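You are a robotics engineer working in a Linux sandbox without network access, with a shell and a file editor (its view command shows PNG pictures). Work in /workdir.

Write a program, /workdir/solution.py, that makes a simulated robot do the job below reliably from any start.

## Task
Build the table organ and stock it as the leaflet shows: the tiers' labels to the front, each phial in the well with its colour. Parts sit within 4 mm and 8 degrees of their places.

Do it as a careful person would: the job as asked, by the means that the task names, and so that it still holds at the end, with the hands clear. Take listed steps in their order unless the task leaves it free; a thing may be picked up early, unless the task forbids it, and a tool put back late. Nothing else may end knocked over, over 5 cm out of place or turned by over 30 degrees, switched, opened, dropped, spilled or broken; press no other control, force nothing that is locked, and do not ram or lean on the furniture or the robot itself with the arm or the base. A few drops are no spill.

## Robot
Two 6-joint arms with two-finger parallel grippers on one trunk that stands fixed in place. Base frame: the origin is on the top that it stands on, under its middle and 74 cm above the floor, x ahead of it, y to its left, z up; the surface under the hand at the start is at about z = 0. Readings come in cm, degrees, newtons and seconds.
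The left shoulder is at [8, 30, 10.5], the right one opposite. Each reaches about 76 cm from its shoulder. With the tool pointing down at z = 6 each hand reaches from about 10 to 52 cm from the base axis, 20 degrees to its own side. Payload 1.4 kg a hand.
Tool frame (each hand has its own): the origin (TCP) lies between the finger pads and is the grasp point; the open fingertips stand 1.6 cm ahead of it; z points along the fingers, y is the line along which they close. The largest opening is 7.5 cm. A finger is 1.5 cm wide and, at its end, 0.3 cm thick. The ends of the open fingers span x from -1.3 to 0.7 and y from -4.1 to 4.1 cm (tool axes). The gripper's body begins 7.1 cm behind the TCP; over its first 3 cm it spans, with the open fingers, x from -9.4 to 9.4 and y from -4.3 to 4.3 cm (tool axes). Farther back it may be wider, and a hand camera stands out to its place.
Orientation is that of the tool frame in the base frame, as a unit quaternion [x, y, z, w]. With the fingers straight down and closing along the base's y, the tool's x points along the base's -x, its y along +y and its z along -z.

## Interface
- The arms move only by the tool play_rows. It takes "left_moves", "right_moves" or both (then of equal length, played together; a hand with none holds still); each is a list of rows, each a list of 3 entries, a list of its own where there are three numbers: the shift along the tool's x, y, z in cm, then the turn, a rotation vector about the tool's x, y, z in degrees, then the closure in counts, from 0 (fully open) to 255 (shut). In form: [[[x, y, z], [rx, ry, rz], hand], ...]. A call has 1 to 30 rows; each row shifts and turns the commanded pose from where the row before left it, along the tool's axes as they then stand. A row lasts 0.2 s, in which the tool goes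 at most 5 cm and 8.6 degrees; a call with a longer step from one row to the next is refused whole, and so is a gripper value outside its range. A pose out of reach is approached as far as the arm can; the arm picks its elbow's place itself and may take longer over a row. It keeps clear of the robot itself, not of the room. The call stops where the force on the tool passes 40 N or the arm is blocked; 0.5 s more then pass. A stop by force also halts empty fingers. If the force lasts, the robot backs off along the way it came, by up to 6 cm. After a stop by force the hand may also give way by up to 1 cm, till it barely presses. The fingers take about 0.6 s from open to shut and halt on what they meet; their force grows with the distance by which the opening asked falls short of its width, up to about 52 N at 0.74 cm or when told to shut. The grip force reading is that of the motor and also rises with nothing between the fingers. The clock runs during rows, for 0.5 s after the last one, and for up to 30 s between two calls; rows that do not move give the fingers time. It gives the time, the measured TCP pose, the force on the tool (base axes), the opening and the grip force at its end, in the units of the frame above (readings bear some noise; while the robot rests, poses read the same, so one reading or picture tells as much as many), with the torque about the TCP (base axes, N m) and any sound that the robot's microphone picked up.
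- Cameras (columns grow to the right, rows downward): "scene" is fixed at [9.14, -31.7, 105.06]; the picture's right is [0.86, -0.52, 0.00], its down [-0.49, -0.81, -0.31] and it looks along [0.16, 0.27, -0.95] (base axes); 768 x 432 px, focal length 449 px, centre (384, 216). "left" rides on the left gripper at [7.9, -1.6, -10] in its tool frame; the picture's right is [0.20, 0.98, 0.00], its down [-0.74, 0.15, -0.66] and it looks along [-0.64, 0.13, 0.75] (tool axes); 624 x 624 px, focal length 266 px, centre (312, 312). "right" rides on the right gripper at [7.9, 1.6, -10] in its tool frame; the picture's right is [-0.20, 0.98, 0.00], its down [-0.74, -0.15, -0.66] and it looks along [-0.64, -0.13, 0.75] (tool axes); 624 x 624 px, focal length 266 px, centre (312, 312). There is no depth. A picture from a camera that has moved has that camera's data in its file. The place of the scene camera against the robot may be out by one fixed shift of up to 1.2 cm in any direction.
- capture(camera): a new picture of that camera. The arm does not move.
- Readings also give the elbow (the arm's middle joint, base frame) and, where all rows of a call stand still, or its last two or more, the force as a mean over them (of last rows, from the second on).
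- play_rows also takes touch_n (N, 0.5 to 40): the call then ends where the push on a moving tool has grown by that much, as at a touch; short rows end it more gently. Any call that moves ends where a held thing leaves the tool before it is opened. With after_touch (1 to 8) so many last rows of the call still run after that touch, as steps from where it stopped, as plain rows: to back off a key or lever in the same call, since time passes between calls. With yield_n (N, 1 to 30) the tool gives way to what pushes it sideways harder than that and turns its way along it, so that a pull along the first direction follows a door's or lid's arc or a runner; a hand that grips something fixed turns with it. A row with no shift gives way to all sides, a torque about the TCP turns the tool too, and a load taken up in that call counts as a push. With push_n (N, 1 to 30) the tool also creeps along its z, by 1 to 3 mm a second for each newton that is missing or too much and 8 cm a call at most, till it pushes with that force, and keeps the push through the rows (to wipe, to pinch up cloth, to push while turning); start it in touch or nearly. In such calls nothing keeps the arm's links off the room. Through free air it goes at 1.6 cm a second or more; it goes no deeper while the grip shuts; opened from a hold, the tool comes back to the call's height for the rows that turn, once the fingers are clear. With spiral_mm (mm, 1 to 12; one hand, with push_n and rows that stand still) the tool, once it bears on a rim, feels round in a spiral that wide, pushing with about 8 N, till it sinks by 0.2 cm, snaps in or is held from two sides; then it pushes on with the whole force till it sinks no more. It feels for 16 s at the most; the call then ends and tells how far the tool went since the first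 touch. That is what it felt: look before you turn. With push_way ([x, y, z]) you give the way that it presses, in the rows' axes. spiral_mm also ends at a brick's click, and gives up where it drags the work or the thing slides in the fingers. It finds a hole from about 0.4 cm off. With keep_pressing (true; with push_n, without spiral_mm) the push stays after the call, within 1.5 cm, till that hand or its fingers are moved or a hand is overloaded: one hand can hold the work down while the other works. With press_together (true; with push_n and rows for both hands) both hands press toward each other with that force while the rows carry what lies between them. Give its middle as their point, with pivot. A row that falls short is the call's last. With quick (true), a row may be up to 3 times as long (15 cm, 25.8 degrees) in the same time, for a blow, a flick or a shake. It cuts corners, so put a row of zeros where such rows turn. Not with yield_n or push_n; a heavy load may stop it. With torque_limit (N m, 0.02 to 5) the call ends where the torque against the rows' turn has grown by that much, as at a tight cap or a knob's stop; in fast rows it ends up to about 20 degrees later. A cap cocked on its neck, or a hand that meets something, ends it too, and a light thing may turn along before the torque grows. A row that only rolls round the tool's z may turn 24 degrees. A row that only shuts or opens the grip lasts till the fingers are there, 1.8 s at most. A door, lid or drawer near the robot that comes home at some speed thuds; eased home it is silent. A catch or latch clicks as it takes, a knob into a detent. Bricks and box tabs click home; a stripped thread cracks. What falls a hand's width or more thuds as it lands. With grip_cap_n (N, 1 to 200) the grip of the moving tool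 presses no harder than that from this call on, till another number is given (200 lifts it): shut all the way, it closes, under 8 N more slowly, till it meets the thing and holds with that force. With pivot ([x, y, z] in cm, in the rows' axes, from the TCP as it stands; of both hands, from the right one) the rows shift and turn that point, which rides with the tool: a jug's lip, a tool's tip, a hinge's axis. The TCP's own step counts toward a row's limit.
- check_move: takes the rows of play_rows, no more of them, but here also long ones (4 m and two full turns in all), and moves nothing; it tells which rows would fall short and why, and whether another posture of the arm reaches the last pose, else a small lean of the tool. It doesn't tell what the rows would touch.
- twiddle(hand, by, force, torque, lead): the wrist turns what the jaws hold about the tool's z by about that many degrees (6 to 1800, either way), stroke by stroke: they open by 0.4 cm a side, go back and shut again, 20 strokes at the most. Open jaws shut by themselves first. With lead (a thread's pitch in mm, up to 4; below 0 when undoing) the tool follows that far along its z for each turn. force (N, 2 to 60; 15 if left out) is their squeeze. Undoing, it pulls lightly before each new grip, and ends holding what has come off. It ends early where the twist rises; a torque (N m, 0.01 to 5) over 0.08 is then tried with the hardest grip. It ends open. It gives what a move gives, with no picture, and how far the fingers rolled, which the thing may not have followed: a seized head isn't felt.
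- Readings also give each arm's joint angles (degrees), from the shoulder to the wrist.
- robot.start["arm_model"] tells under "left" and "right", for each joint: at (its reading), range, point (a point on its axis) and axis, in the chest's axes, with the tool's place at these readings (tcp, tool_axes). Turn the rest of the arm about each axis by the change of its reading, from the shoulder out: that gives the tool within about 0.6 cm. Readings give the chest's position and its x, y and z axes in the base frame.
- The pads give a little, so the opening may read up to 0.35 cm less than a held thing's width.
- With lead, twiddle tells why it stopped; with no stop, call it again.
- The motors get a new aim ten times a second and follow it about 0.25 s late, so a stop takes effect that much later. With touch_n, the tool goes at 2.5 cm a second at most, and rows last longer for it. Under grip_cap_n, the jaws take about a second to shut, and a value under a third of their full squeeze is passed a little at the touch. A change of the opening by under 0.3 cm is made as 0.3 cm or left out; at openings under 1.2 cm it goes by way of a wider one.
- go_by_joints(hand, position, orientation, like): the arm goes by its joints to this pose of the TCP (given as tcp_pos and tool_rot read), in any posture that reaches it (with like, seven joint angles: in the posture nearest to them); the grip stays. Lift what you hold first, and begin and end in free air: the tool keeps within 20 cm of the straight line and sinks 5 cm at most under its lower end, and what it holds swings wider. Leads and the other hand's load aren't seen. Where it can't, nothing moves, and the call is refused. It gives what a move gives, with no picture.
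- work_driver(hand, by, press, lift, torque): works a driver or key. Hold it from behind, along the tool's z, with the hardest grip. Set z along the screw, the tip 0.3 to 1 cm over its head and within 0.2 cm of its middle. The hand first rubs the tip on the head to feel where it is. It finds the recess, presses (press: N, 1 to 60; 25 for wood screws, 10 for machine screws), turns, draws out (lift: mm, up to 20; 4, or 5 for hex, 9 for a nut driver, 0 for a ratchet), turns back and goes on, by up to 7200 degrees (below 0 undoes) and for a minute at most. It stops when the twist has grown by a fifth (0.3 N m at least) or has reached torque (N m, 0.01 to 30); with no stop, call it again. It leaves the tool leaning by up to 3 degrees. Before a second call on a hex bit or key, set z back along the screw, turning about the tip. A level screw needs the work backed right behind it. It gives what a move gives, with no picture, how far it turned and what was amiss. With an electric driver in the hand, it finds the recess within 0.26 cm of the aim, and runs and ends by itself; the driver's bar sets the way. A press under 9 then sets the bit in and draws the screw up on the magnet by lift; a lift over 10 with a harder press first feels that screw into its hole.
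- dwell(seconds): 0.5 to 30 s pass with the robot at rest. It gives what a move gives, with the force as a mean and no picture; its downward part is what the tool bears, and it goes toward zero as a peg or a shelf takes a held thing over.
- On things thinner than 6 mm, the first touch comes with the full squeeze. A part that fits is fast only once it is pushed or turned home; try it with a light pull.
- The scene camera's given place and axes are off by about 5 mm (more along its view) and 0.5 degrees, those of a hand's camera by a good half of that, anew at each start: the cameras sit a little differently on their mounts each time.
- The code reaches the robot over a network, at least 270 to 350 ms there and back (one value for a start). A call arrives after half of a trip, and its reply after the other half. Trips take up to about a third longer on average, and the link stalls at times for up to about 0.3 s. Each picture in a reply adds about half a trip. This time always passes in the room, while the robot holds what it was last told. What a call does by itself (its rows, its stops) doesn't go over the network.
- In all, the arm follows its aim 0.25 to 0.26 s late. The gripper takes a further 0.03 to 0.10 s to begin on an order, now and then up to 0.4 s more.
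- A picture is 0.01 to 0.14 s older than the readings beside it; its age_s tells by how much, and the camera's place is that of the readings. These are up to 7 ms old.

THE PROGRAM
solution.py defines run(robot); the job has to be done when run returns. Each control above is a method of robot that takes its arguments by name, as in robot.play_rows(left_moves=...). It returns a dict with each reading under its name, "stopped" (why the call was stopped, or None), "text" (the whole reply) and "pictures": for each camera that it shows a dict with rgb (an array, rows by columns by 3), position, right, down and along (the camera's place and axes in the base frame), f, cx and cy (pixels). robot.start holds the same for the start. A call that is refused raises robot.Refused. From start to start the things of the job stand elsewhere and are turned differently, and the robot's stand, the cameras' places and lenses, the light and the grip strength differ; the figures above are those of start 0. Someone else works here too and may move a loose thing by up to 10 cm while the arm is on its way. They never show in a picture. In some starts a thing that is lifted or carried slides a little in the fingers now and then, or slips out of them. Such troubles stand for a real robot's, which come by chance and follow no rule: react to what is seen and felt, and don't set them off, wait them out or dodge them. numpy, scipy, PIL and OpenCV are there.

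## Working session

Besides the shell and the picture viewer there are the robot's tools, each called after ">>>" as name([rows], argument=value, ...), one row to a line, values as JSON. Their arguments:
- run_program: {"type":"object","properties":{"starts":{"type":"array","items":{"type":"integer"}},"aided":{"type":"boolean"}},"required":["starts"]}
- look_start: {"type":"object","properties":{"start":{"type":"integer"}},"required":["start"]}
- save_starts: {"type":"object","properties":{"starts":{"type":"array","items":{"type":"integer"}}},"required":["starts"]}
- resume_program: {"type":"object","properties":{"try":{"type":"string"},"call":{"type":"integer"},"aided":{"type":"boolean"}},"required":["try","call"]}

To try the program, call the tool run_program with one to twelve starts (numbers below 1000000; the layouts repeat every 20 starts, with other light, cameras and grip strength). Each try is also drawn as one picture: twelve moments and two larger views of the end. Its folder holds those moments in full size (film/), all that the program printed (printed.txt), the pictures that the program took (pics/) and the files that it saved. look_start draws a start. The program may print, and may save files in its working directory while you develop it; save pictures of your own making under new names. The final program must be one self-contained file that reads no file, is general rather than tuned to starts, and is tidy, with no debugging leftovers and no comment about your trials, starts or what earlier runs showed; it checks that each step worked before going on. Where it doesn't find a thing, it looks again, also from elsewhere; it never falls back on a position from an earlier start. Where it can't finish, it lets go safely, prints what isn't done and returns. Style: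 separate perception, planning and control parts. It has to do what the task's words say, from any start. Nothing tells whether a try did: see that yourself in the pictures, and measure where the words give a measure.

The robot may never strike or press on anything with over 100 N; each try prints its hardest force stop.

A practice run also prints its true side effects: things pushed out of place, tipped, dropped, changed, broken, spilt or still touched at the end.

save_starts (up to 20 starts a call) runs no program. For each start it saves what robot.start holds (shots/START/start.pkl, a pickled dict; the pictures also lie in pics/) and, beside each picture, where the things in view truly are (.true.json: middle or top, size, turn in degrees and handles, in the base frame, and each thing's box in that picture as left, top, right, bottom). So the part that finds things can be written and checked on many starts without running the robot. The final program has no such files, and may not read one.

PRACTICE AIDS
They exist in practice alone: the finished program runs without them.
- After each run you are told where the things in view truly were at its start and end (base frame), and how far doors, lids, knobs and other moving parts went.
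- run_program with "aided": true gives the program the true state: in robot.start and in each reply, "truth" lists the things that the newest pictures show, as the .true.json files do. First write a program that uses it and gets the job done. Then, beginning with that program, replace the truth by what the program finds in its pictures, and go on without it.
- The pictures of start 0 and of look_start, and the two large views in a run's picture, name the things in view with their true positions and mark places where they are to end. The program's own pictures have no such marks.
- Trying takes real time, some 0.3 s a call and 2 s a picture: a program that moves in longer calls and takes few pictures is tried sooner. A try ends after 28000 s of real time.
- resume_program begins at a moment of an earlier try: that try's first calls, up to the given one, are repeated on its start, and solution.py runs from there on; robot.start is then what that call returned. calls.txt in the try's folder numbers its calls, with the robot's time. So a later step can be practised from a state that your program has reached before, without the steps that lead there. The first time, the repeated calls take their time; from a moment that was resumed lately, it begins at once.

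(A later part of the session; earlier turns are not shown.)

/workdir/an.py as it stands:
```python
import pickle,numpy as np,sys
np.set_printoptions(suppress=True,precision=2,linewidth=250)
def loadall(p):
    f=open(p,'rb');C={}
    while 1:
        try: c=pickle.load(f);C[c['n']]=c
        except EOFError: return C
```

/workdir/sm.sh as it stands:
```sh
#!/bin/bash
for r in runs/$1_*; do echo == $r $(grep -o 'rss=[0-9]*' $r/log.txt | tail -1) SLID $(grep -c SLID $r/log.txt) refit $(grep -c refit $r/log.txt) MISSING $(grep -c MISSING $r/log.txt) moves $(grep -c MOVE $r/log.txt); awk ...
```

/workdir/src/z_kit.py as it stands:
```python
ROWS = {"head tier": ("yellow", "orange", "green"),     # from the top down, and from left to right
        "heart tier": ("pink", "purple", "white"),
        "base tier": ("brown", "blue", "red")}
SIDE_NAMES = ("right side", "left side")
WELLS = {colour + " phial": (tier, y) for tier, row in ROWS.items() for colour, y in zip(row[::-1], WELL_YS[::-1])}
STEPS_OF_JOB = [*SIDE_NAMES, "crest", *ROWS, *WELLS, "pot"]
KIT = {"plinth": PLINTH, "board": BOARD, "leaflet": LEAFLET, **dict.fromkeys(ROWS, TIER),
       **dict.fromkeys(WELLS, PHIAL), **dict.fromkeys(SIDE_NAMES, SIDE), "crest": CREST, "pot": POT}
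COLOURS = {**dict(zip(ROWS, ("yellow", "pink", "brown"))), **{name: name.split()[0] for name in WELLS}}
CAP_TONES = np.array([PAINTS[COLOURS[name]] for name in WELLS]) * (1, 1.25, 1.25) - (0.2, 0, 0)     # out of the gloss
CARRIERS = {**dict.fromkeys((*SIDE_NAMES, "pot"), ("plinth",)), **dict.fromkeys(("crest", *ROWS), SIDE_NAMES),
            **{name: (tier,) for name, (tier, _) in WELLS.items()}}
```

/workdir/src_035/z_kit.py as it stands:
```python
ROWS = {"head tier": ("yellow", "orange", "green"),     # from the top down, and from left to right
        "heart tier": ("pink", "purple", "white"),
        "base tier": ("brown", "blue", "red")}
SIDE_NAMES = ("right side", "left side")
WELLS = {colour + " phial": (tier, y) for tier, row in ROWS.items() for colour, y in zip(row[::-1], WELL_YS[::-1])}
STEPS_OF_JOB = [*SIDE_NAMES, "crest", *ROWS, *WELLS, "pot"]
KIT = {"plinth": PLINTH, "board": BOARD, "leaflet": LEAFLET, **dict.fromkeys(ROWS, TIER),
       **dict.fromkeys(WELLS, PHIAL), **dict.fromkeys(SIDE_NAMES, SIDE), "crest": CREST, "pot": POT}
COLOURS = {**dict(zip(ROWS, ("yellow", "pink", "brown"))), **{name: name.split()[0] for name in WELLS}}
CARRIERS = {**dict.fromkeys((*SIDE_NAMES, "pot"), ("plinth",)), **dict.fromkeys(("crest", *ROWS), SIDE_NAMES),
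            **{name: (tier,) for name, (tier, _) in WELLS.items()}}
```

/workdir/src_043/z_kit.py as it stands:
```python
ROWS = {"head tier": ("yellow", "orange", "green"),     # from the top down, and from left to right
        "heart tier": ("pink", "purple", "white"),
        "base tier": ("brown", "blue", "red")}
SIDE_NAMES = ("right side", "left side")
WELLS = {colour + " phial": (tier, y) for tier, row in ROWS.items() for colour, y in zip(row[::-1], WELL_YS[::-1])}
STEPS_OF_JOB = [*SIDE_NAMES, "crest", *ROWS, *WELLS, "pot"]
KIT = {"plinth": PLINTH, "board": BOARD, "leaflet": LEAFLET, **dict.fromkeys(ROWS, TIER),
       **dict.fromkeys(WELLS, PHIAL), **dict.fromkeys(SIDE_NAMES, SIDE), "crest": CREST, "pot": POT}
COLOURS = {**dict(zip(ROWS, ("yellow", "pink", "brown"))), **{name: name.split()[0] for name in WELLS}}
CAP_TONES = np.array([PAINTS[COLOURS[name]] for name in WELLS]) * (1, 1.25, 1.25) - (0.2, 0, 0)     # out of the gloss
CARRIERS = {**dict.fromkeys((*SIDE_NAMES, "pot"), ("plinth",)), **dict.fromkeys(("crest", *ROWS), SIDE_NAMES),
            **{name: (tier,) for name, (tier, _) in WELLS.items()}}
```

>>> run_program(starts=[160,161,162,163,164,165,166,167])

```text
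start 160: the program ran to its end; ended at 969 s after 551 calls; force stops 0; side effects: none; picture: runs/044_start160/film.png
truly, at the start (base frame, cm): stepped organ side middle [34.5, 5.5, 8.7], turned -90.0 degrees; stepped organ side middle [34.5, 10.0, 8.7], turned -90.0 degrees; organ crest board middle [34.5, -23.5, 3.4], turned 0.0 degrees; base note tier middle [34.5, -37.3, 2.1], turned -180.0 degrees; brown capped phial middle [31.2, 22.0, 4.2], turned -90.0 degrees; blue capped phial middle [37.4, 28.0, 4.2], turned -90.0 degrees; red capped phial middle [24.8, 17.9, 4.2], turned -90.0 degrees; heart note tier middle [34.5, -45.1, 2.1], turned -180.0 degrees; pink capped phial middle [35.7, 16.6, 4.2], turned -45.0 degrees; purple capped phial middle [24.5, 29.3, 4.2], turned 31.0 degrees; white capped phial middle [31.2, 16.0, 4.2], turned -90.0 degrees; head note tier middle [34.5, -29.5, 2.1], turned -180.0 degrees; yellow capped phial middle [37.4, 22.0, 4.2], turned -90.0 degrees; orange capped phial middle [25.0, 22.0, 4.2], turned -90.0 degrees; green capped phial middle [31.2, 28.0, 4.2], turned -90.0 degrees; china blotter pot middle [46.3, 20.1, 4.3], turned 162.0 degrees
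truly, at the end (base frame, cm): stepped organ side middle [35.5, -17.8, 10.3], turned -90.0 degrees; stepped organ side middle [35.5, -0.2, 10.3], turned -90.0 degrees; organ crest board middle [42.9, -8.9, 17.5], turned 90.0 degrees; base note tier middle [29.4, -9.1, 6.1], turned -90.0 degrees; brown capped phial middle [29.5, -4.1, 8.7], turned -87.0 degrees; blue capped phial middle [29.5, -9.1, 8.7], turned -101.0 degrees; red capped phial middle [29.5, -14.1, 8.7], turned -137.0 degrees; heart note tier middle [34.4, -9.0, 8.7], turned -90.0 degrees; purple capped phial middle [34.5, -9.0, 11.3], turned -13.0 degrees; white capped phial middle [34.5, -13.9, 11.3], turned -102.0 degrees; head note tier middle [39.4, -9.0, 11.3], turned -90.0 degrees; yellow capped phial middle [39.5, -4.1, 13.9], turned -91.0 degrees; orange capped phial middle [39.5, -9.1, 13.9], turned -177.0 degrees; green capped phial middle [39.5, -14.1, 13.9], turned -135.0 degrees; china blotter pot middle [24.3, -9.0, 5.9], turned 172.0 degrees; table organ plinth middle [33.5, -9.0, 2.6], turned -90.0 degrees
The organ is built and stocked.

start 161: the program ran to its end; ended at 904 s after 528 calls; force stops 0; side effects: none; picture: runs/044_start161/film.png
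truly, at the start (base frame, cm): stepped organ side middle [34.5, 5.5, 8.7], turned -90.0 degrees; stepped organ side middle [34.5, 10.0, 8.7], turned -90.0 degrees; organ crest board middle [34.5, -23.5, 3.4], turned 0.0 degrees; base note tier middle [34.5, -37.3, 2.1], turned -180.0 degrees; brown capped phial middle [32.9, 20.4, 4.2], turned 87.0 degrees; blue capped phial middle [37.4, 28.0, 4.2], turned -90.0 degrees; red capped phial middle [25.0, 16.0, 4.2], turned -90.0 degrees; heart note tier middle [34.5, -45.1, 2.1], turned -180.0 degrees; pink capped phial middle [37.4, 16.0, 4.2], turned -90.0 degrees; purple capped phial middle [25.0, 28.0, 4.2], turned -90.0 degrees; white capped phial middle [31.2, 16.0, 4.2], turned -90.0 degrees; head note tier middle [34.5, -29.5, 2.1], turned -180.0 degrees; yellow capped phial middle [37.4, 22.0, 4.2], turned -90.0 degrees; orange capped phial middle [25.0, 22.0, 4.2], turned -90.0 degrees; green capped phial middle [31.2, 28.0, 4.2], turned -90.0 degrees; china blotter pot middle [43.2, 25.2, 4.3], turned 11.0 degrees
truly, at the end (base frame, cm): stepped organ side middle [35.5, -17.8, 10.3], turned -90.0 degrees; stepped organ side middle [35.5, -0.2, 10.3], turned -90.0 degrees; organ crest board middle [42.9, -8.9, 17.5], turned 90.0 degrees; base note tier middle [29.4, -9.1, 6.1], turned -90.0 degrees; brown capped phial middle [29.5, -4.1, 8.7], turned 81.0 degrees; blue capped phial middle [29.4, -9.1, 8.7], turned -115.0 degrees; red capped phial middle [29.5, -14.1, 8.7], turned -141.0 degrees; heart note tier middle [34.4, -9.1, 8.7], turned -90.0 degrees; pink capped phial middle [34.4, -4.1, 11.3], turned -91.0 degrees; purple capped phial middle [34.4, -9.1, 11.3], turned -141.0 degrees; white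 capped phial middle [34.4, -14.0, 11.3], turned -151.0 degrees; head note tier middle [39.4, -9.0, 11.3], turned -90.0 degrees; yellow capped phial middle [39.4, -4.0, 13.9], turned -94.0 degrees; orange capped phial middle [39.4, -9.0, 13.9], turned -161.0 degrees; green capped phial middle [39.3, -14.1, 13.9], turned -138.0 degrees; china blotter pot middle [24.3, -9.0, 5.9], turned 0.0 degrees
The organ is built and stocked.

start 162: the program ran to its end; ended at 916 s after 540 calls; force stops 0; side effects: none; picture: runs/044_start162/film.png
truly, at the start (base frame, cm): stepped organ side middle [34.5, 0.5, 8.7], turned -90.0 degrees; stepped organ side middle [34.5, 5.0, 8.7], turned -90.0 degrees; organ crest board middle [48.5, -28.4, 2.2], turned -90.0 degrees; base note tier middle [34.5, -42.3, 2.1], turned -180.0 degrees; brown capped phial middle [31.2, 17.0, 4.2], turned -90.0 degrees; blue capped phial middle [37.4, 23.0, 4.2], turned -90.0 degrees; red capped phial middle [25.0, 11.0, 4.2], turned -90.0 degrees; heart note tier middle [34.5, -50.1, 2.1], turned -180.0 degrees; pink capped phial middle [38.6, 9.3, 4.2], turned -58.0 degrees; purple capped phial middle [25.0, 23.0, 4.2], turned -90.0 degrees; white capped phial middle [31.2, 11.0, 4.2], turned -90.0 degrees; head note tier middle [34.5, -34.5, 2.1], turned -180.0 degrees; yellow capped phial middle [37.4, 18.2, 4.2], turned -134.0 degrees; orange capped phial middle [25.0, 17.0, 4.2], turned -90.0 degrees; green capped phial middle [31.2, 23.0, 4.2], turned -90.0 degrees; china blotter pot middle [44.9, 11.4, 4.3], turned -60.0 degrees
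truly, at the end (base frame, cm): stepped organ side middle [35.5, -22.8, 10.3], turned -90.0 degrees; stepped organ side middle [35.5, -5.2, 10.3], turned -90.0 degrees; organ crest board middle [43.0, -13.9, 17.5], turned -90.0 degrees; base note tier middle [29.4, -14.1, 6.1], turned -90.0 degrees; brown capped phial middle [29.5, -9.1, 8.7], turned -78.0 degrees; blue capped phial middle [29.5, -14.1, 8.7], turned -93.0 degrees; red capped phial middle [29.5, -19.1, 8.7], turned -133.0 degrees; heart note tier middle [34.4, -14.1, 8.7], turned -90.0 degrees; pink capped phial middle [34.4, -9.1, 11.3], turned -38.0 degrees; purple capped phial middle [34.4, -14.0, 11.3], turned -146.0 degrees; white capped phial middle [34.5, -19.0, 11.3], turned -144.0 degrees; head note tier middle [39.4, -14.1, 11.3], turned -90.0 degrees; yellow capped phial middle [39.4, -9.0, 13.9], turned 156.0 degrees; orange capped phial middle [39.4, -14.1, 13.9], turned -155.0 degrees; green capped phial middle [39.4, -19.1, 13.9], turned -58.0 degrees; china blotter pot middle [24.3, -14.1, 5.9], turned -43.0 degrees
The organ is built and stocked.

start 163: the program ran to its end; ended at 928 s after 522 calls; force stops 0; side effects: none; picture: runs/044_start163/film.png
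truly, at the start (base frame, cm): stepped organ side middle [29.5, 0.5, 8.7], turned -90.0 degrees; stepped organ side middle [29.5, 5.0, 8.7], turned -90.0 degrees; organ crest board middle [29.5, -28.5, 3.4], turned 0.0 degrees; base note tier middle [29.5, -42.3, 2.1], turned -180.0 degrees; brown capped phial middle [25.6, 16.1, 4.2], turned 92.0 degrees; blue capped phial middle [32.4, 23.0, 4.2], turned -90.0 degrees; red capped phial middle [20.0, 11.0, 4.2], turned -90.0 degrees; heart note tier middle [29.5, -50.1, 2.1], turned -180.0 degrees; pink capped phial middle [33.0, 10.0, 4.2], turned 4.0 degrees; purple capped phial middle [20.0, 23.0, 4.2], turned -90.0 degrees; white capped phial middle [26.5, 9.9, 4.2], turned 38.0 degrees; head note tier middle [29.5, -34.5, 2.1], turned -180.0 degrees; yellow capped phial middle [32.9, 15.6, 4.2], turned 12.0 degrees; orange capped phial middle [20.0, 17.0, 4.2], turned -90.0 degrees; green capped phial middle [26.2, 23.0, 4.2], turned -90.0 degrees; china blotter pot middle [40.7, 14.1, 4.3], turned -58.0 degrees
truly, at the end (base frame, cm): stepped organ side middle [30.5, -22.8, 10.3], turned -90.0 degrees; stepped organ side middle [30.5, -5.2, 10.3], turned -90.0 degrees; organ crest board middle [38.0, -14.0, 17.5], turned 90.0 degrees; base note tier middle [24.3, -14.0, 6.1], turned -90.0 degrees; brown capped phial middle [24.4, -9.1, 8.7], turned 100.0 degrees; blue capped phial middle [24.4, -14.1, 8.7], turned -99.0 degrees; red capped phial middle [24.4, -19.0, 8.7], turned -149.0 degrees; heart note tier middle [29.4, -14.0, 8.7], turned -90.0 degrees; pink capped phial middle [29.4, -8.9, 11.3], turned 15.0 degrees; purple capped phial middle [29.5, -14.0, 11.3], turned -151.0 degrees; white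 capped phial middle [29.5, -19.0, 11.3], turned -6.0 degrees; head note tier middle [34.4, -14.0, 11.3], turned -90.0 degrees; yellow capped phial middle [34.4, -9.1, 13.9], turned -60.0 degrees; orange capped phial middle [34.4, -14.0, 13.9], turned -162.0 degrees; green capped phial middle [34.5, -19.1, 13.9], turned -54.0 degrees; china blotter pot middle [19.3, -14.0, 5.9], turned -47.0 degrees
The organ is built and stocked.

start 164: the program ran to its end; ended at 913 s after 544 calls; force stops 0; side effects: none; picture: runs/044_start164/film.png
truly, at the start (base frame, cm): stepped organ side middle [34.5, 5.5, 8.7], turned -90.0 degrees; stepped organ side middle [34.5, 10.0, 8.7], turned -90.0 degrees; organ crest board middle [47.7, -18.3, 3.4], turned -90.0 degrees; base note tier middle [34.5, -37.3, 2.1], turned -180.0 degrees; brown capped phial middle [31.2, 22.0, 4.2], turned -90.0 degrees; blue capped phial middle [37.2, 27.1, 4.2], turned 77.0 degrees; red capped phial middle [25.0, 16.0, 4.2], turned -90.0 degrees; heart note tier middle [34.5, -45.1, 2.1], turned -180.0 degrees; pink capped phial middle [35.9, 15.8, 4.2], turned 79.0 degrees; purple capped phial middle [25.0, 28.0, 4.2], turned -90.0 degrees; white capped phial middle [29.9, 14.4, 4.2], turned -120.0 degrees; head note tier middle [34.5, -29.5, 2.1], turned -180.0 degrees; yellow capped phial middle [37.4, 22.0, 4.2], turned -90.0 degrees; orange capped phial middle [25.0, 22.0, 4.2], turned -90.0 degrees; green capped phial middle [31.2, 28.0, 4.2], turned -90.0 degrees; china blotter pot middle [43.1, 14.3, 4.3], turned 160.0 degrees
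truly, at the end (base frame, cm): stepped organ side middle [35.6, -17.8, 10.3], turned -90.0 degrees; stepped organ side middle [35.5, -0.2, 10.3], turned -90.0 degrees; organ crest board middle [42.9, -9.0, 17.5], turned -89.0 degrees; base note tier middle [29.4, -9.0, 6.1], turned -90.0 degrees; brown capped phial middle [29.4, -4.0, 8.7], turned -91.0 degrees; blue capped phial middle [29.5, -9.0, 8.7], turned 62.0 degrees; red capped phial middle [29.5, -14.0, 8.7], turned -138.0 degrees; heart note tier middle [34.3, -9.1, 8.7], turned -89.0 degrees; pink capped phial middle [34.3, -4.1, 11.3], turned 84.0 degrees; purple capped phial middle [34.4, -9.1, 11.3], turned -133.0 degrees; white capped phial middle [34.5, -14.1, 11.3], turned -174.0 degrees; head note tier middle [39.4, -9.0, 11.3], turned -89.0 degrees; yellow capped phial middle [39.3, -4.0, 13.9], turned -114.0 degrees; orange capped phial middle [39.4, -8.9, 13.9], turned -157.0 degrees; green capped phial middle [39.4, -14.0, 13.9], turned -145.0 degrees; china blotter pot middle [24.2, -9.1, 5.9], turned 171.0 degrees
The organ is built and stocked.

start 165: the program ran to its end; ended at 953 s after 543 calls; force stops 0; side effects: none; picture: runs/044_start165/film.png
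truly, at the start (base frame, cm): stepped organ side middle [29.5, 0.5, 8.7], turned -90.0 degrees; stepped organ side middle [29.5, 5.0, 8.7], turned -90.0 degrees; organ crest board middle [29.5, -28.5, 3.4], turned 0.0 degrees; base note tier middle [29.5, -42.3, 2.1], turned -180.0 degrees; brown capped phial middle [26.2, 17.0, 4.2], turned -90.0 degrees; blue capped phial middle [32.4, 23.0, 4.2], turned -90.0 degrees; red capped phial middle [20.0, 11.0, 4.2], turned -90.0 degrees; heart note tier middle [33.8, -50.3, 2.1], turned 13.0 degrees; pink capped phial middle [32.4, 11.0, 4.2], turned -90.0 degrees; purple capped phial middle [20.0, 23.0, 4.2], turned -90.0 degrees; white capped phial middle [26.2, 11.0, 4.2], turned -90.0 degrees; head note tier middle [29.5, -34.5, 2.1], turned -180.0 degrees; yellow capped phial middle [32.4, 17.0, 4.2], turned -90.0 degrees; orange capped phial middle [20.0, 17.0, 4.2], turned -90.0 degrees; green capped phial middle [27.5, 22.7, 4.2], turned 147.0 degrees; china blotter pot middle [42.4, 19.2, 4.3], turned 52.0 degrees
truly, at the end (base frame, cm): stepped organ side middle [30.5, -22.8, 10.3], turned -90.0 degrees; stepped organ side middle [30.5, -5.2, 10.3], turned -90.0 degrees; organ crest board middle [37.9, -14.1, 17.5], turned 90.0 degrees; base note tier middle [24.4, -14.0, 6.1], turned -90.0 degrees; brown capped phial middle [24.4, -9.0, 8.7], turned -83.0 degrees; blue capped phial middle [24.4, -14.1, 8.7], turned -98.0 degrees; red capped phial middle [24.5, -19.0, 8.7], turned -144.0 degrees; heart note tier middle [29.3, -14.1, 8.7], turned -90.0 degrees; pink capped phial middle [29.2, -9.1, 11.3], turned -75.0 degrees; purple capped phial middle [29.2, -14.1, 11.3], turned -164.0 degrees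; white capped phial middle [29.3, -19.1, 11.3], turned -146.0 degrees; head note tier middle [34.3, -14.0, 11.3], turned -90.0 degrees; yellow capped phial middle [34.4, -9.1, 13.9], turned -165.0 degrees; orange capped phial middle [34.4, -14.1, 13.9], turned -161.0 degrees; green capped phial middle [34.4, -19.0, 13.9], turned 78.0 degrees; china blotter pot middle [19.3, -14.0, 5.9], turned 59.0 degrees
The organ is built and stocked.

start 166: the program ran to its end; ended at 966 s after 559 calls; force stops 0; side effects: none; picture: runs/044_start166/film.png
truly, at the start (base frame, cm): stepped organ side middle [34.5, 5.5, 8.7], turned -90.0 degrees; stepped organ side middle [34.5, 10.0, 8.7], turned -90.0 degrees; organ crest board middle [34.5, -23.5, 3.4], turned 0.0 degrees; base note tier middle [34.5, -37.3, 2.1], turned -180.0 degrees; brown capped phial middle [31.2, 22.0, 4.2], turned -90.0 degrees; blue capped phial middle [37.4, 28.0, 4.2], turned -90.0 degrees; red capped phial middle [25.0, 16.0, 4.2], turned -90.0 degrees; heart note tier middle [34.5, -45.1, 2.1], turned -180.0 degrees; pink capped phial middle [37.4, 16.0, 4.2], turned -90.0 degrees; purple capped phial middle [25.0, 28.0, 4.2], turned -90.0 degrees; white capped phial middle [31.2, 16.0, 4.2], turned -90.0 degrees; head note tier middle [34.5, -29.5, 2.1], turned -180.0 degrees; yellow capped phial middle [37.4, 22.0, 4.2], turned -90.0 degrees; orange capped phial middle [25.0, 22.0, 4.2], turned -90.0 degrees; green capped phial middle [31.2, 28.0, 4.2], turned -90.0 degrees; china blotter pot middle [42.3, 21.7, 4.3], turned 83.0 degrees
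truly, at the end (base frame, cm): stepped organ side middle [35.5, -17.9, 10.3], turned -90.0 degrees; stepped organ side middle [35.5, -0.2, 10.3], turned -90.0 degrees; organ crest board middle [42.9, -9.0, 17.5], turned 90.0 degrees; base note tier middle [29.4, -9.1, 6.1], turned -90.0 degrees; brown capped phial middle [29.4, -4.1, 8.7], turned -96.0 degrees; blue capped phial middle [29.5, -9.1, 8.7], turned -109.0 degrees; red capped phial middle [29.5, -14.1, 8.7], turned -136.0 degrees; heart note tier middle [34.3, -9.1, 8.7], turned -90.0 degrees; pink capped phial middle [34.3, -4.1, 11.3], turned -89.0 degrees; purple capped phial middle [34.3, -9.1, 11.3], turned -131.0 degrees; white capped phial middle [34.4, -14.1, 11.3], turned -146.0 degrees; head note tier middle [39.4, -9.0, 11.3], turned -90.0 degrees; yellow capped phial middle [39.4, -4.1, 13.9], turned -87.0 degrees; orange capped phial middle [39.4, -9.1, 13.9], turned -161.0 degrees; green capped phial middle [39.4, -14.1, 13.9], turned -143.0 degrees; china blotter pot middle [24.3, -9.1, 5.9], turned 91.0 degrees
The organ is built and stocked.

start 167: the program ran to its end; ended at 1059 s after 596 calls; force stops 0; side effects: none; picture: runs/044_start167/film.png
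truly, at the start (base frame, cm): stepped organ side middle [34.5, 10.5, 8.7], turned -90.0 degrees; stepped organ side middle [34.5, 15.0, 8.7], turned -90.0 degrees; organ crest board middle [34.5, -18.5, 3.4], turned 0.0 degrees; base note tier middle [34.5, -32.3, 2.1], turned -180.0 degrees; brown capped phial middle [31.2, 27.0, 4.2], turned -90.0 degrees; blue capped phial middle [37.4, 33.0, 4.2], turned -90.0 degrees; red capped phial middle [26.5, 21.9, 4.2], turned 126.0 degrees; heart note tier middle [33.5, -41.0, 2.1], turned -171.0 degrees; pink capped phial middle [37.4, 21.0, 4.2], turned -90.0 degrees; purple capped phial middle [25.0, 33.0, 4.2], turned -90.0 degrees; white capped phial middle [31.2, 21.0, 4.2], turned -90.0 degrees; head note tier middle [34.5, -24.5, 2.1], turned -180.0 degrees; yellow capped phial middle [36.1, 25.4, 4.2], turned 96.0 degrees; orange capped phial middle [25.0, 27.0, 4.2], turned -90.0 degrees; green capped phial middle [31.2, 33.0, 4.2], turned -90.0 degrees; china blotter pot middle [43.6, 20.8, 4.3], turned 9.0 degrees
truly, at the end (base frame, cm): stepped organ side middle [35.5, -12.9, 10.3], turned -90.0 degrees; stepped organ side middle [35.5, 4.8, 10.3], turned -90.0 degrees; organ crest board middle [42.9, -4.2, 17.5], turned 90.0 degrees; base note tier middle [29.3, -4.1, 6.1], turned -90.0 degrees; brown capped phial middle [29.3, 0.9, 8.7], turned -107.0 degrees; blue capped phial middle [29.4, -4.0, 8.7], turned -115.0 degrees; red capped phial middle [29.3, -9.1, 8.7], turned 109.0 degrees; heart note tier middle [34.3, -4.0, 8.7], turned -90.0 degrees; pink capped phial middle [34.4, 0.9, 11.3], turned -88.0 degrees; purple capped phial middle [34.4, -4.1, 11.3], turned -146.0 degrees; white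 capped phial middle [34.3, -8.9, 11.3], turned -96.0 degrees; head note tier middle [39.3, -4.0, 11.3], turned -90.0 degrees; yellow capped phial middle [39.3, 0.9, 13.9], turned 142.0 degrees; orange capped phial middle [39.3, -4.1, 13.9], turned -117.0 degrees; green capped phial middle [39.4, -9.0, 13.9], turned -104.0 degrees; china blotter pot middle [24.3, -4.0, 5.9], turned 34.0 degrees
The organ is built and stocked.
```

```bash
cd /workdir && ./sm.sh 044 2>&1 | head -120; ls runs | tail -12
```

```text
== runs/044_start160 rss=448 SLID 1 refit 3 MISSING 1 moves 18
193 TROUBLE the base tier isn't where it was
210 TROUBLE the base tier has slid in the fingers
210 SET DOWN 134 [ 33.25 -44.43   1.2 ]
== runs/044_start161 rss=443 SLID 0 refit 1 MISSING 0 moves 16
== runs/044_start162 rss=523 SLID 0 refit 2 MISSING 0 moves 16
== runs/044_start163 rss=460 SLID 0 refit 3 MISSING 0 moves 16
241 retry green phial
== runs/044_start164 rss=460 SLID 0 refit 1 MISSING 0 moves 16
== runs/044_start165 rss=439 SLID 0 refit 3 MISSING 0 moves 17
== runs/044_start166 rss=436 SLID 1 refit 3 MISSING 2 moves 17
181   STOP stopped in row 1 (right hand): the held thing left the tool; the commanded pose is now the measured one
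182 TROUBLE the heart tier slipped out of the hand
== runs/044_start167 rss=431 SLID 3 refit 1 MISSING 0 moves 18
550 TROUBLE the pot has slid in the fingers
550 SET DOWN 163 [ 17.5  -51.13   0.04]
043_start1034
043_start119
043_start159
043_start31
044_start160
044_start161
044_start162
044_start163
044_start164
044_start165
044_start166
044_start167
```

View /workdir/runs/044_start160/film.png

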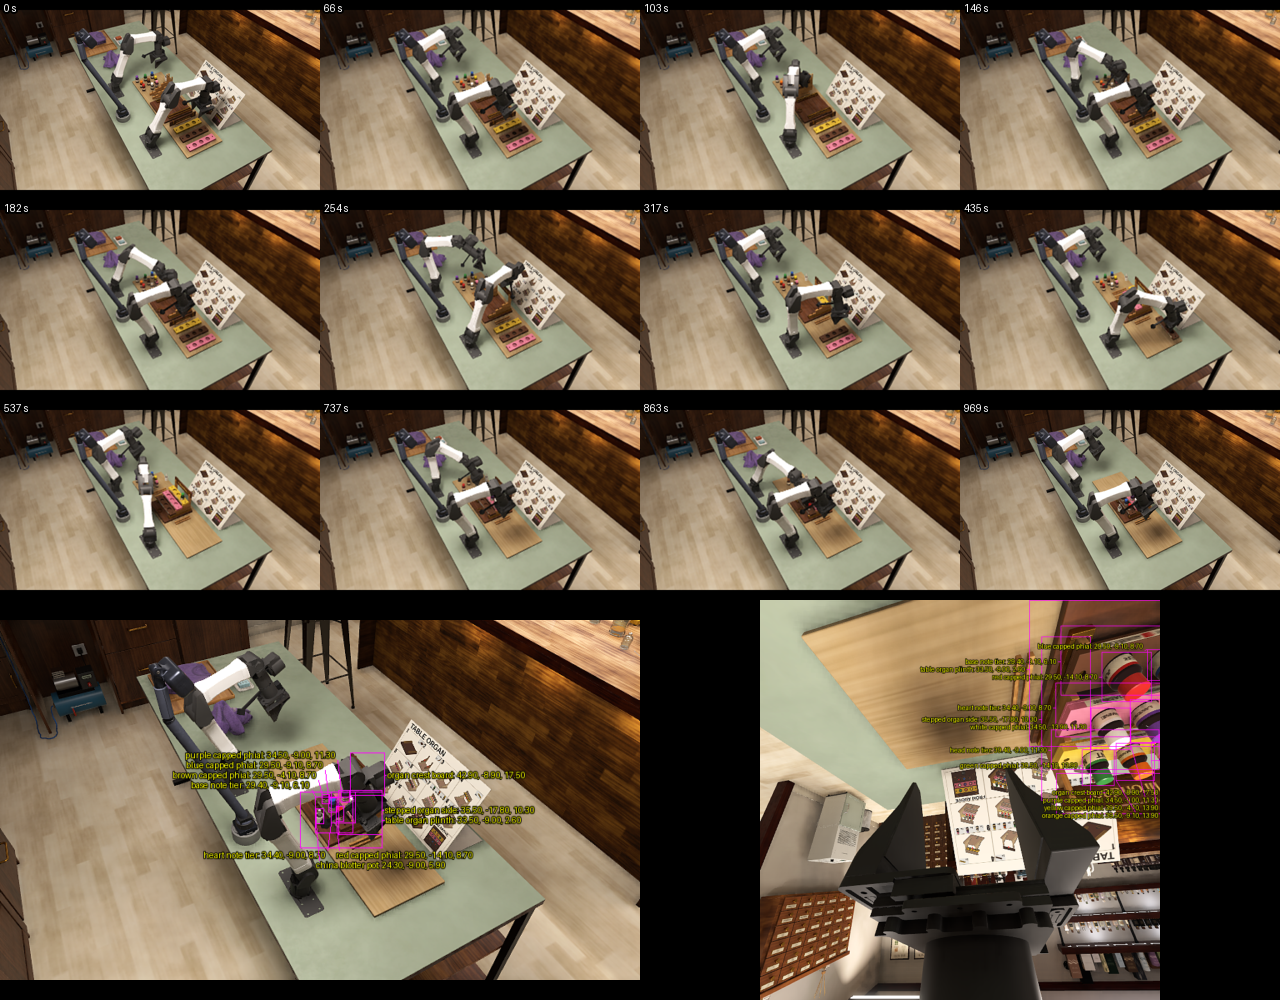

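```bash
cd /workdir && ls runs/044_start160/pics | tail -8; tail -12 runs/044_start160/printed.txt; cat ov.py | head -30; cat build.sh
```

```text
591_left.json
591_left.png
594_left.json
594_left.png
598_left.json
598_left.png
601_right.json
601_right.png
The organ is built and stocked.
# ov.py run scale cols n[:x0,y0,x1,y1]...  overlay of the estimate (rotated pictures)
from an import *
import glob,json
exec(open('dev_solution.py').read())
log=lambda *a:0
def view_of(run,L,n):
    fs=sorted([f for f in glob.glob(run+'/pics/*.png') if '/000_' not in f],key=lambda f:int(f.split('/')[-1].split('_')[0]))
    k=L[n]['cap']-1+len(fs)-max(l['cap'] for l in L.values()) if 'cap' in L[n] else sorted(L).index(n)+7
    return cv2.imread(fs[k])[:,:,::-1]
ST=pickle.load(open('shots/0/start.pkl','rb'))
NM=lambda k:k if k in KIT else k+' tier' if k+' tier' in KIT else k+' phial'
def scene(run,L,n):
    l=L[n];w=World(ST);a=w.arms[l['arm']=='right'];a.joints=a.seen_at=l['joints'];a.errors=l['errors'].copy();a.width=l['width']
    if 'mount' in l: a.mount=l['mount']
    o=w.arms[l['arm']!='right'];o.joints=l.get('other',o.linkage.backward(tool_pose((25,-33*o.sign,22),0,20)))
    o.errors=next((L[m]['errors'] for m in sorted(L,key=lambda m:abs(m-n)) if L[m]['arm']!=l['arm']),o.errors)
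    p=Picture(view_of(run,L,n),a);p.camera=l['camera']
    for k,T in l['poses'].items(): w[NM(k)].local=T
    return w,a,p
def overlay(w,p,sc,crop=None,dots=True):
    im=cv2.resize(p.rgb.astype(np.uint8)[:,:,::-1],None,fx=sc,fy=sc,interpolation=cv2.INTER_CUBIC)
    for t in w.known() if dots else []:
        P,D=w.samples(p,t)
        for u in p.project(carry(t.pose,P)): cv2.circle(im,tuple(np.round(((u+.5)*sc-.5)*8).astype(int)),int(6+3*sc),(255,255,0),-1,cv2.LINE_AA,3)
    im=im[::-1,::-1]
    if crop: x0,y0,x1,y1=(int(c*sc) for c in crop);im=im[y0:y1,x0:x1]
    return im.copy()
def montage(ims,cols,out='v/a.png'):
    h=max(i.shape[0] for i in ims);w=max(i.shape[1] for i in ims);ims=[cv2.copyMakeBorder(i,0,h-i.shape[0],0,w-i.shape[1],0) for i in ims]
    while len(ims)%cols: ims.append(np.zeros_like(ims[0]))
#!/bin/bash
# build.sh [final | RUNPREFIX CALL]
cd /workdir/src
cat a_geometry.py b_models.py z_kit.py dev_log.py c_world.py d_perception.py $(ls d_search.py 2>/dev/null) e_planning.py f_control.py g_job.py > ../dev_solution.py
cd ..
if [ "$1" = final ]; then grep -v '#DEV' dev_solution.py > solution.py; else cp dev_solution.py solution.py; fi
if [ -n "$2" ]; then python -c "
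import glob;f=glob.glob('runs/$1*/state_$2.pkl')[0];open('solution.py','a').write('\nDEV_N=$2\nDEV_STATE='+repr(open(f,'rb').read())+'\n');print(f)"; fi
python -c "import solution"
```

```bash
cd /workdir && python -c "
import cv2,numpy as np
ims=[cv2.imread('runs/044_start160/pics/%s.png'%n)[::-1,::-1] for n in ('594_left','598_left')]
cv2.imwrite('v/a.png',np.hstack(ims))"
```

```text
(no output)
```

View /workdir/v/a.png

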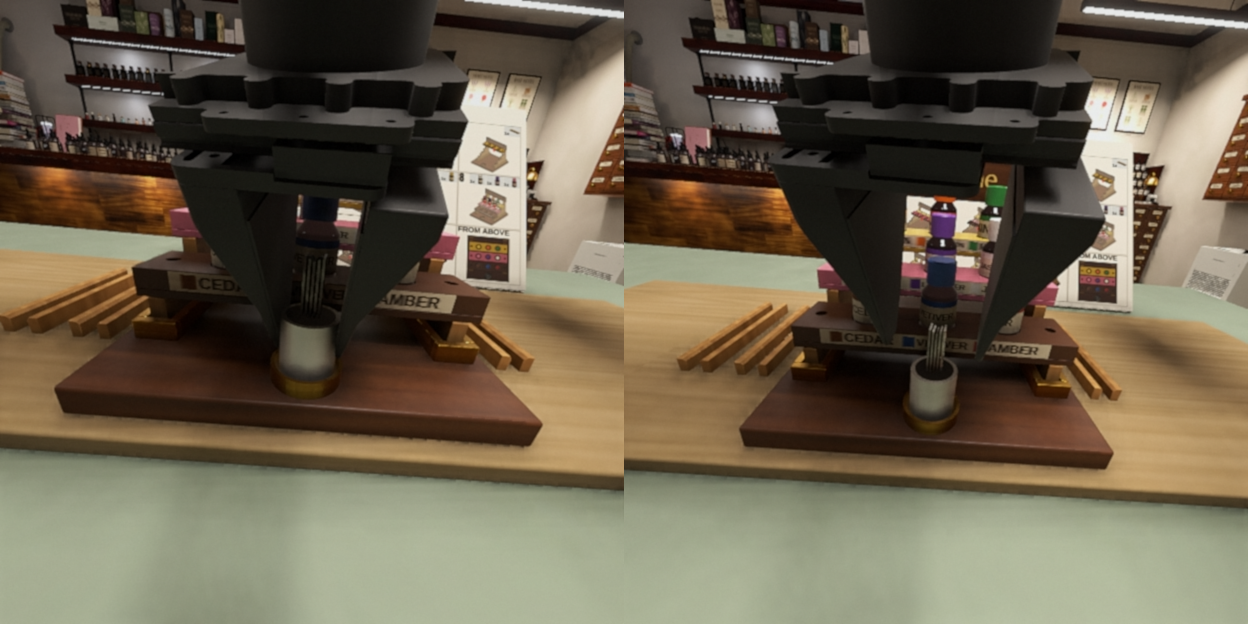

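```bash
cd /workdir && ls runs/044_start160/pics/*.png | sed 's/.*\///' | sort -n | tail -42 | tr '\n' ' '; python -c "
import cv2,numpy as np,glob
fs=sorted(glob.glob('runs/044_start160/pics/*.png'),key=lambda f:int(f.split('/')[-1].split('_')[0]))
sel=fs[-34:-2:4]
ims=[cv2.resize(cv2.imread(f)[::-1,::-1],(400,400)) for f in sel]
cv2.imwrite('v/a.png',np.vstack([np.hstack(ims[:4]),np.hstack(ims[4:8])]))"; ./build.sh final; wc -l solution.py; awk 'length>120{print FILENAME": "FNR": "length}' solution.py; grep -n -i -E "DEV|debug|start [0-9]|trial|pickle|open\(" solution.py | head -20; python -m pyflakes solution.py 2>&1 | head
```

```text
477_left.png 481_right.png 483_right.png 485_right.png 488_right.png 492_right.png 494_right.png 496_right.png 499_right.png 503_right.png 506_right.png 510_left.png 512_left.png 514_left.png 517_left.png 521_left.png 523_left.png 525_left.png 532_left.png 536_left.png 540_left.png 542_left.png 544_left.png 546_left.png 549_left.png 553_left.png 555_left.png 557_left.png 561_left.png 565_left.png 569_left.png 571_left.png 573_left.png 575_left.png 580_left.png 584_left.png 586_left.png 588_left.png 591_left.png 594_left.png 598_left.png 601_right.png 2593 solution.py
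90:    """Six standard deviations of a twist."""
744:    """How unlike the paint the tones are, in standard deviations; gloss and shade may pale or deepen it."""
python3.13: No module named pyflakes
```

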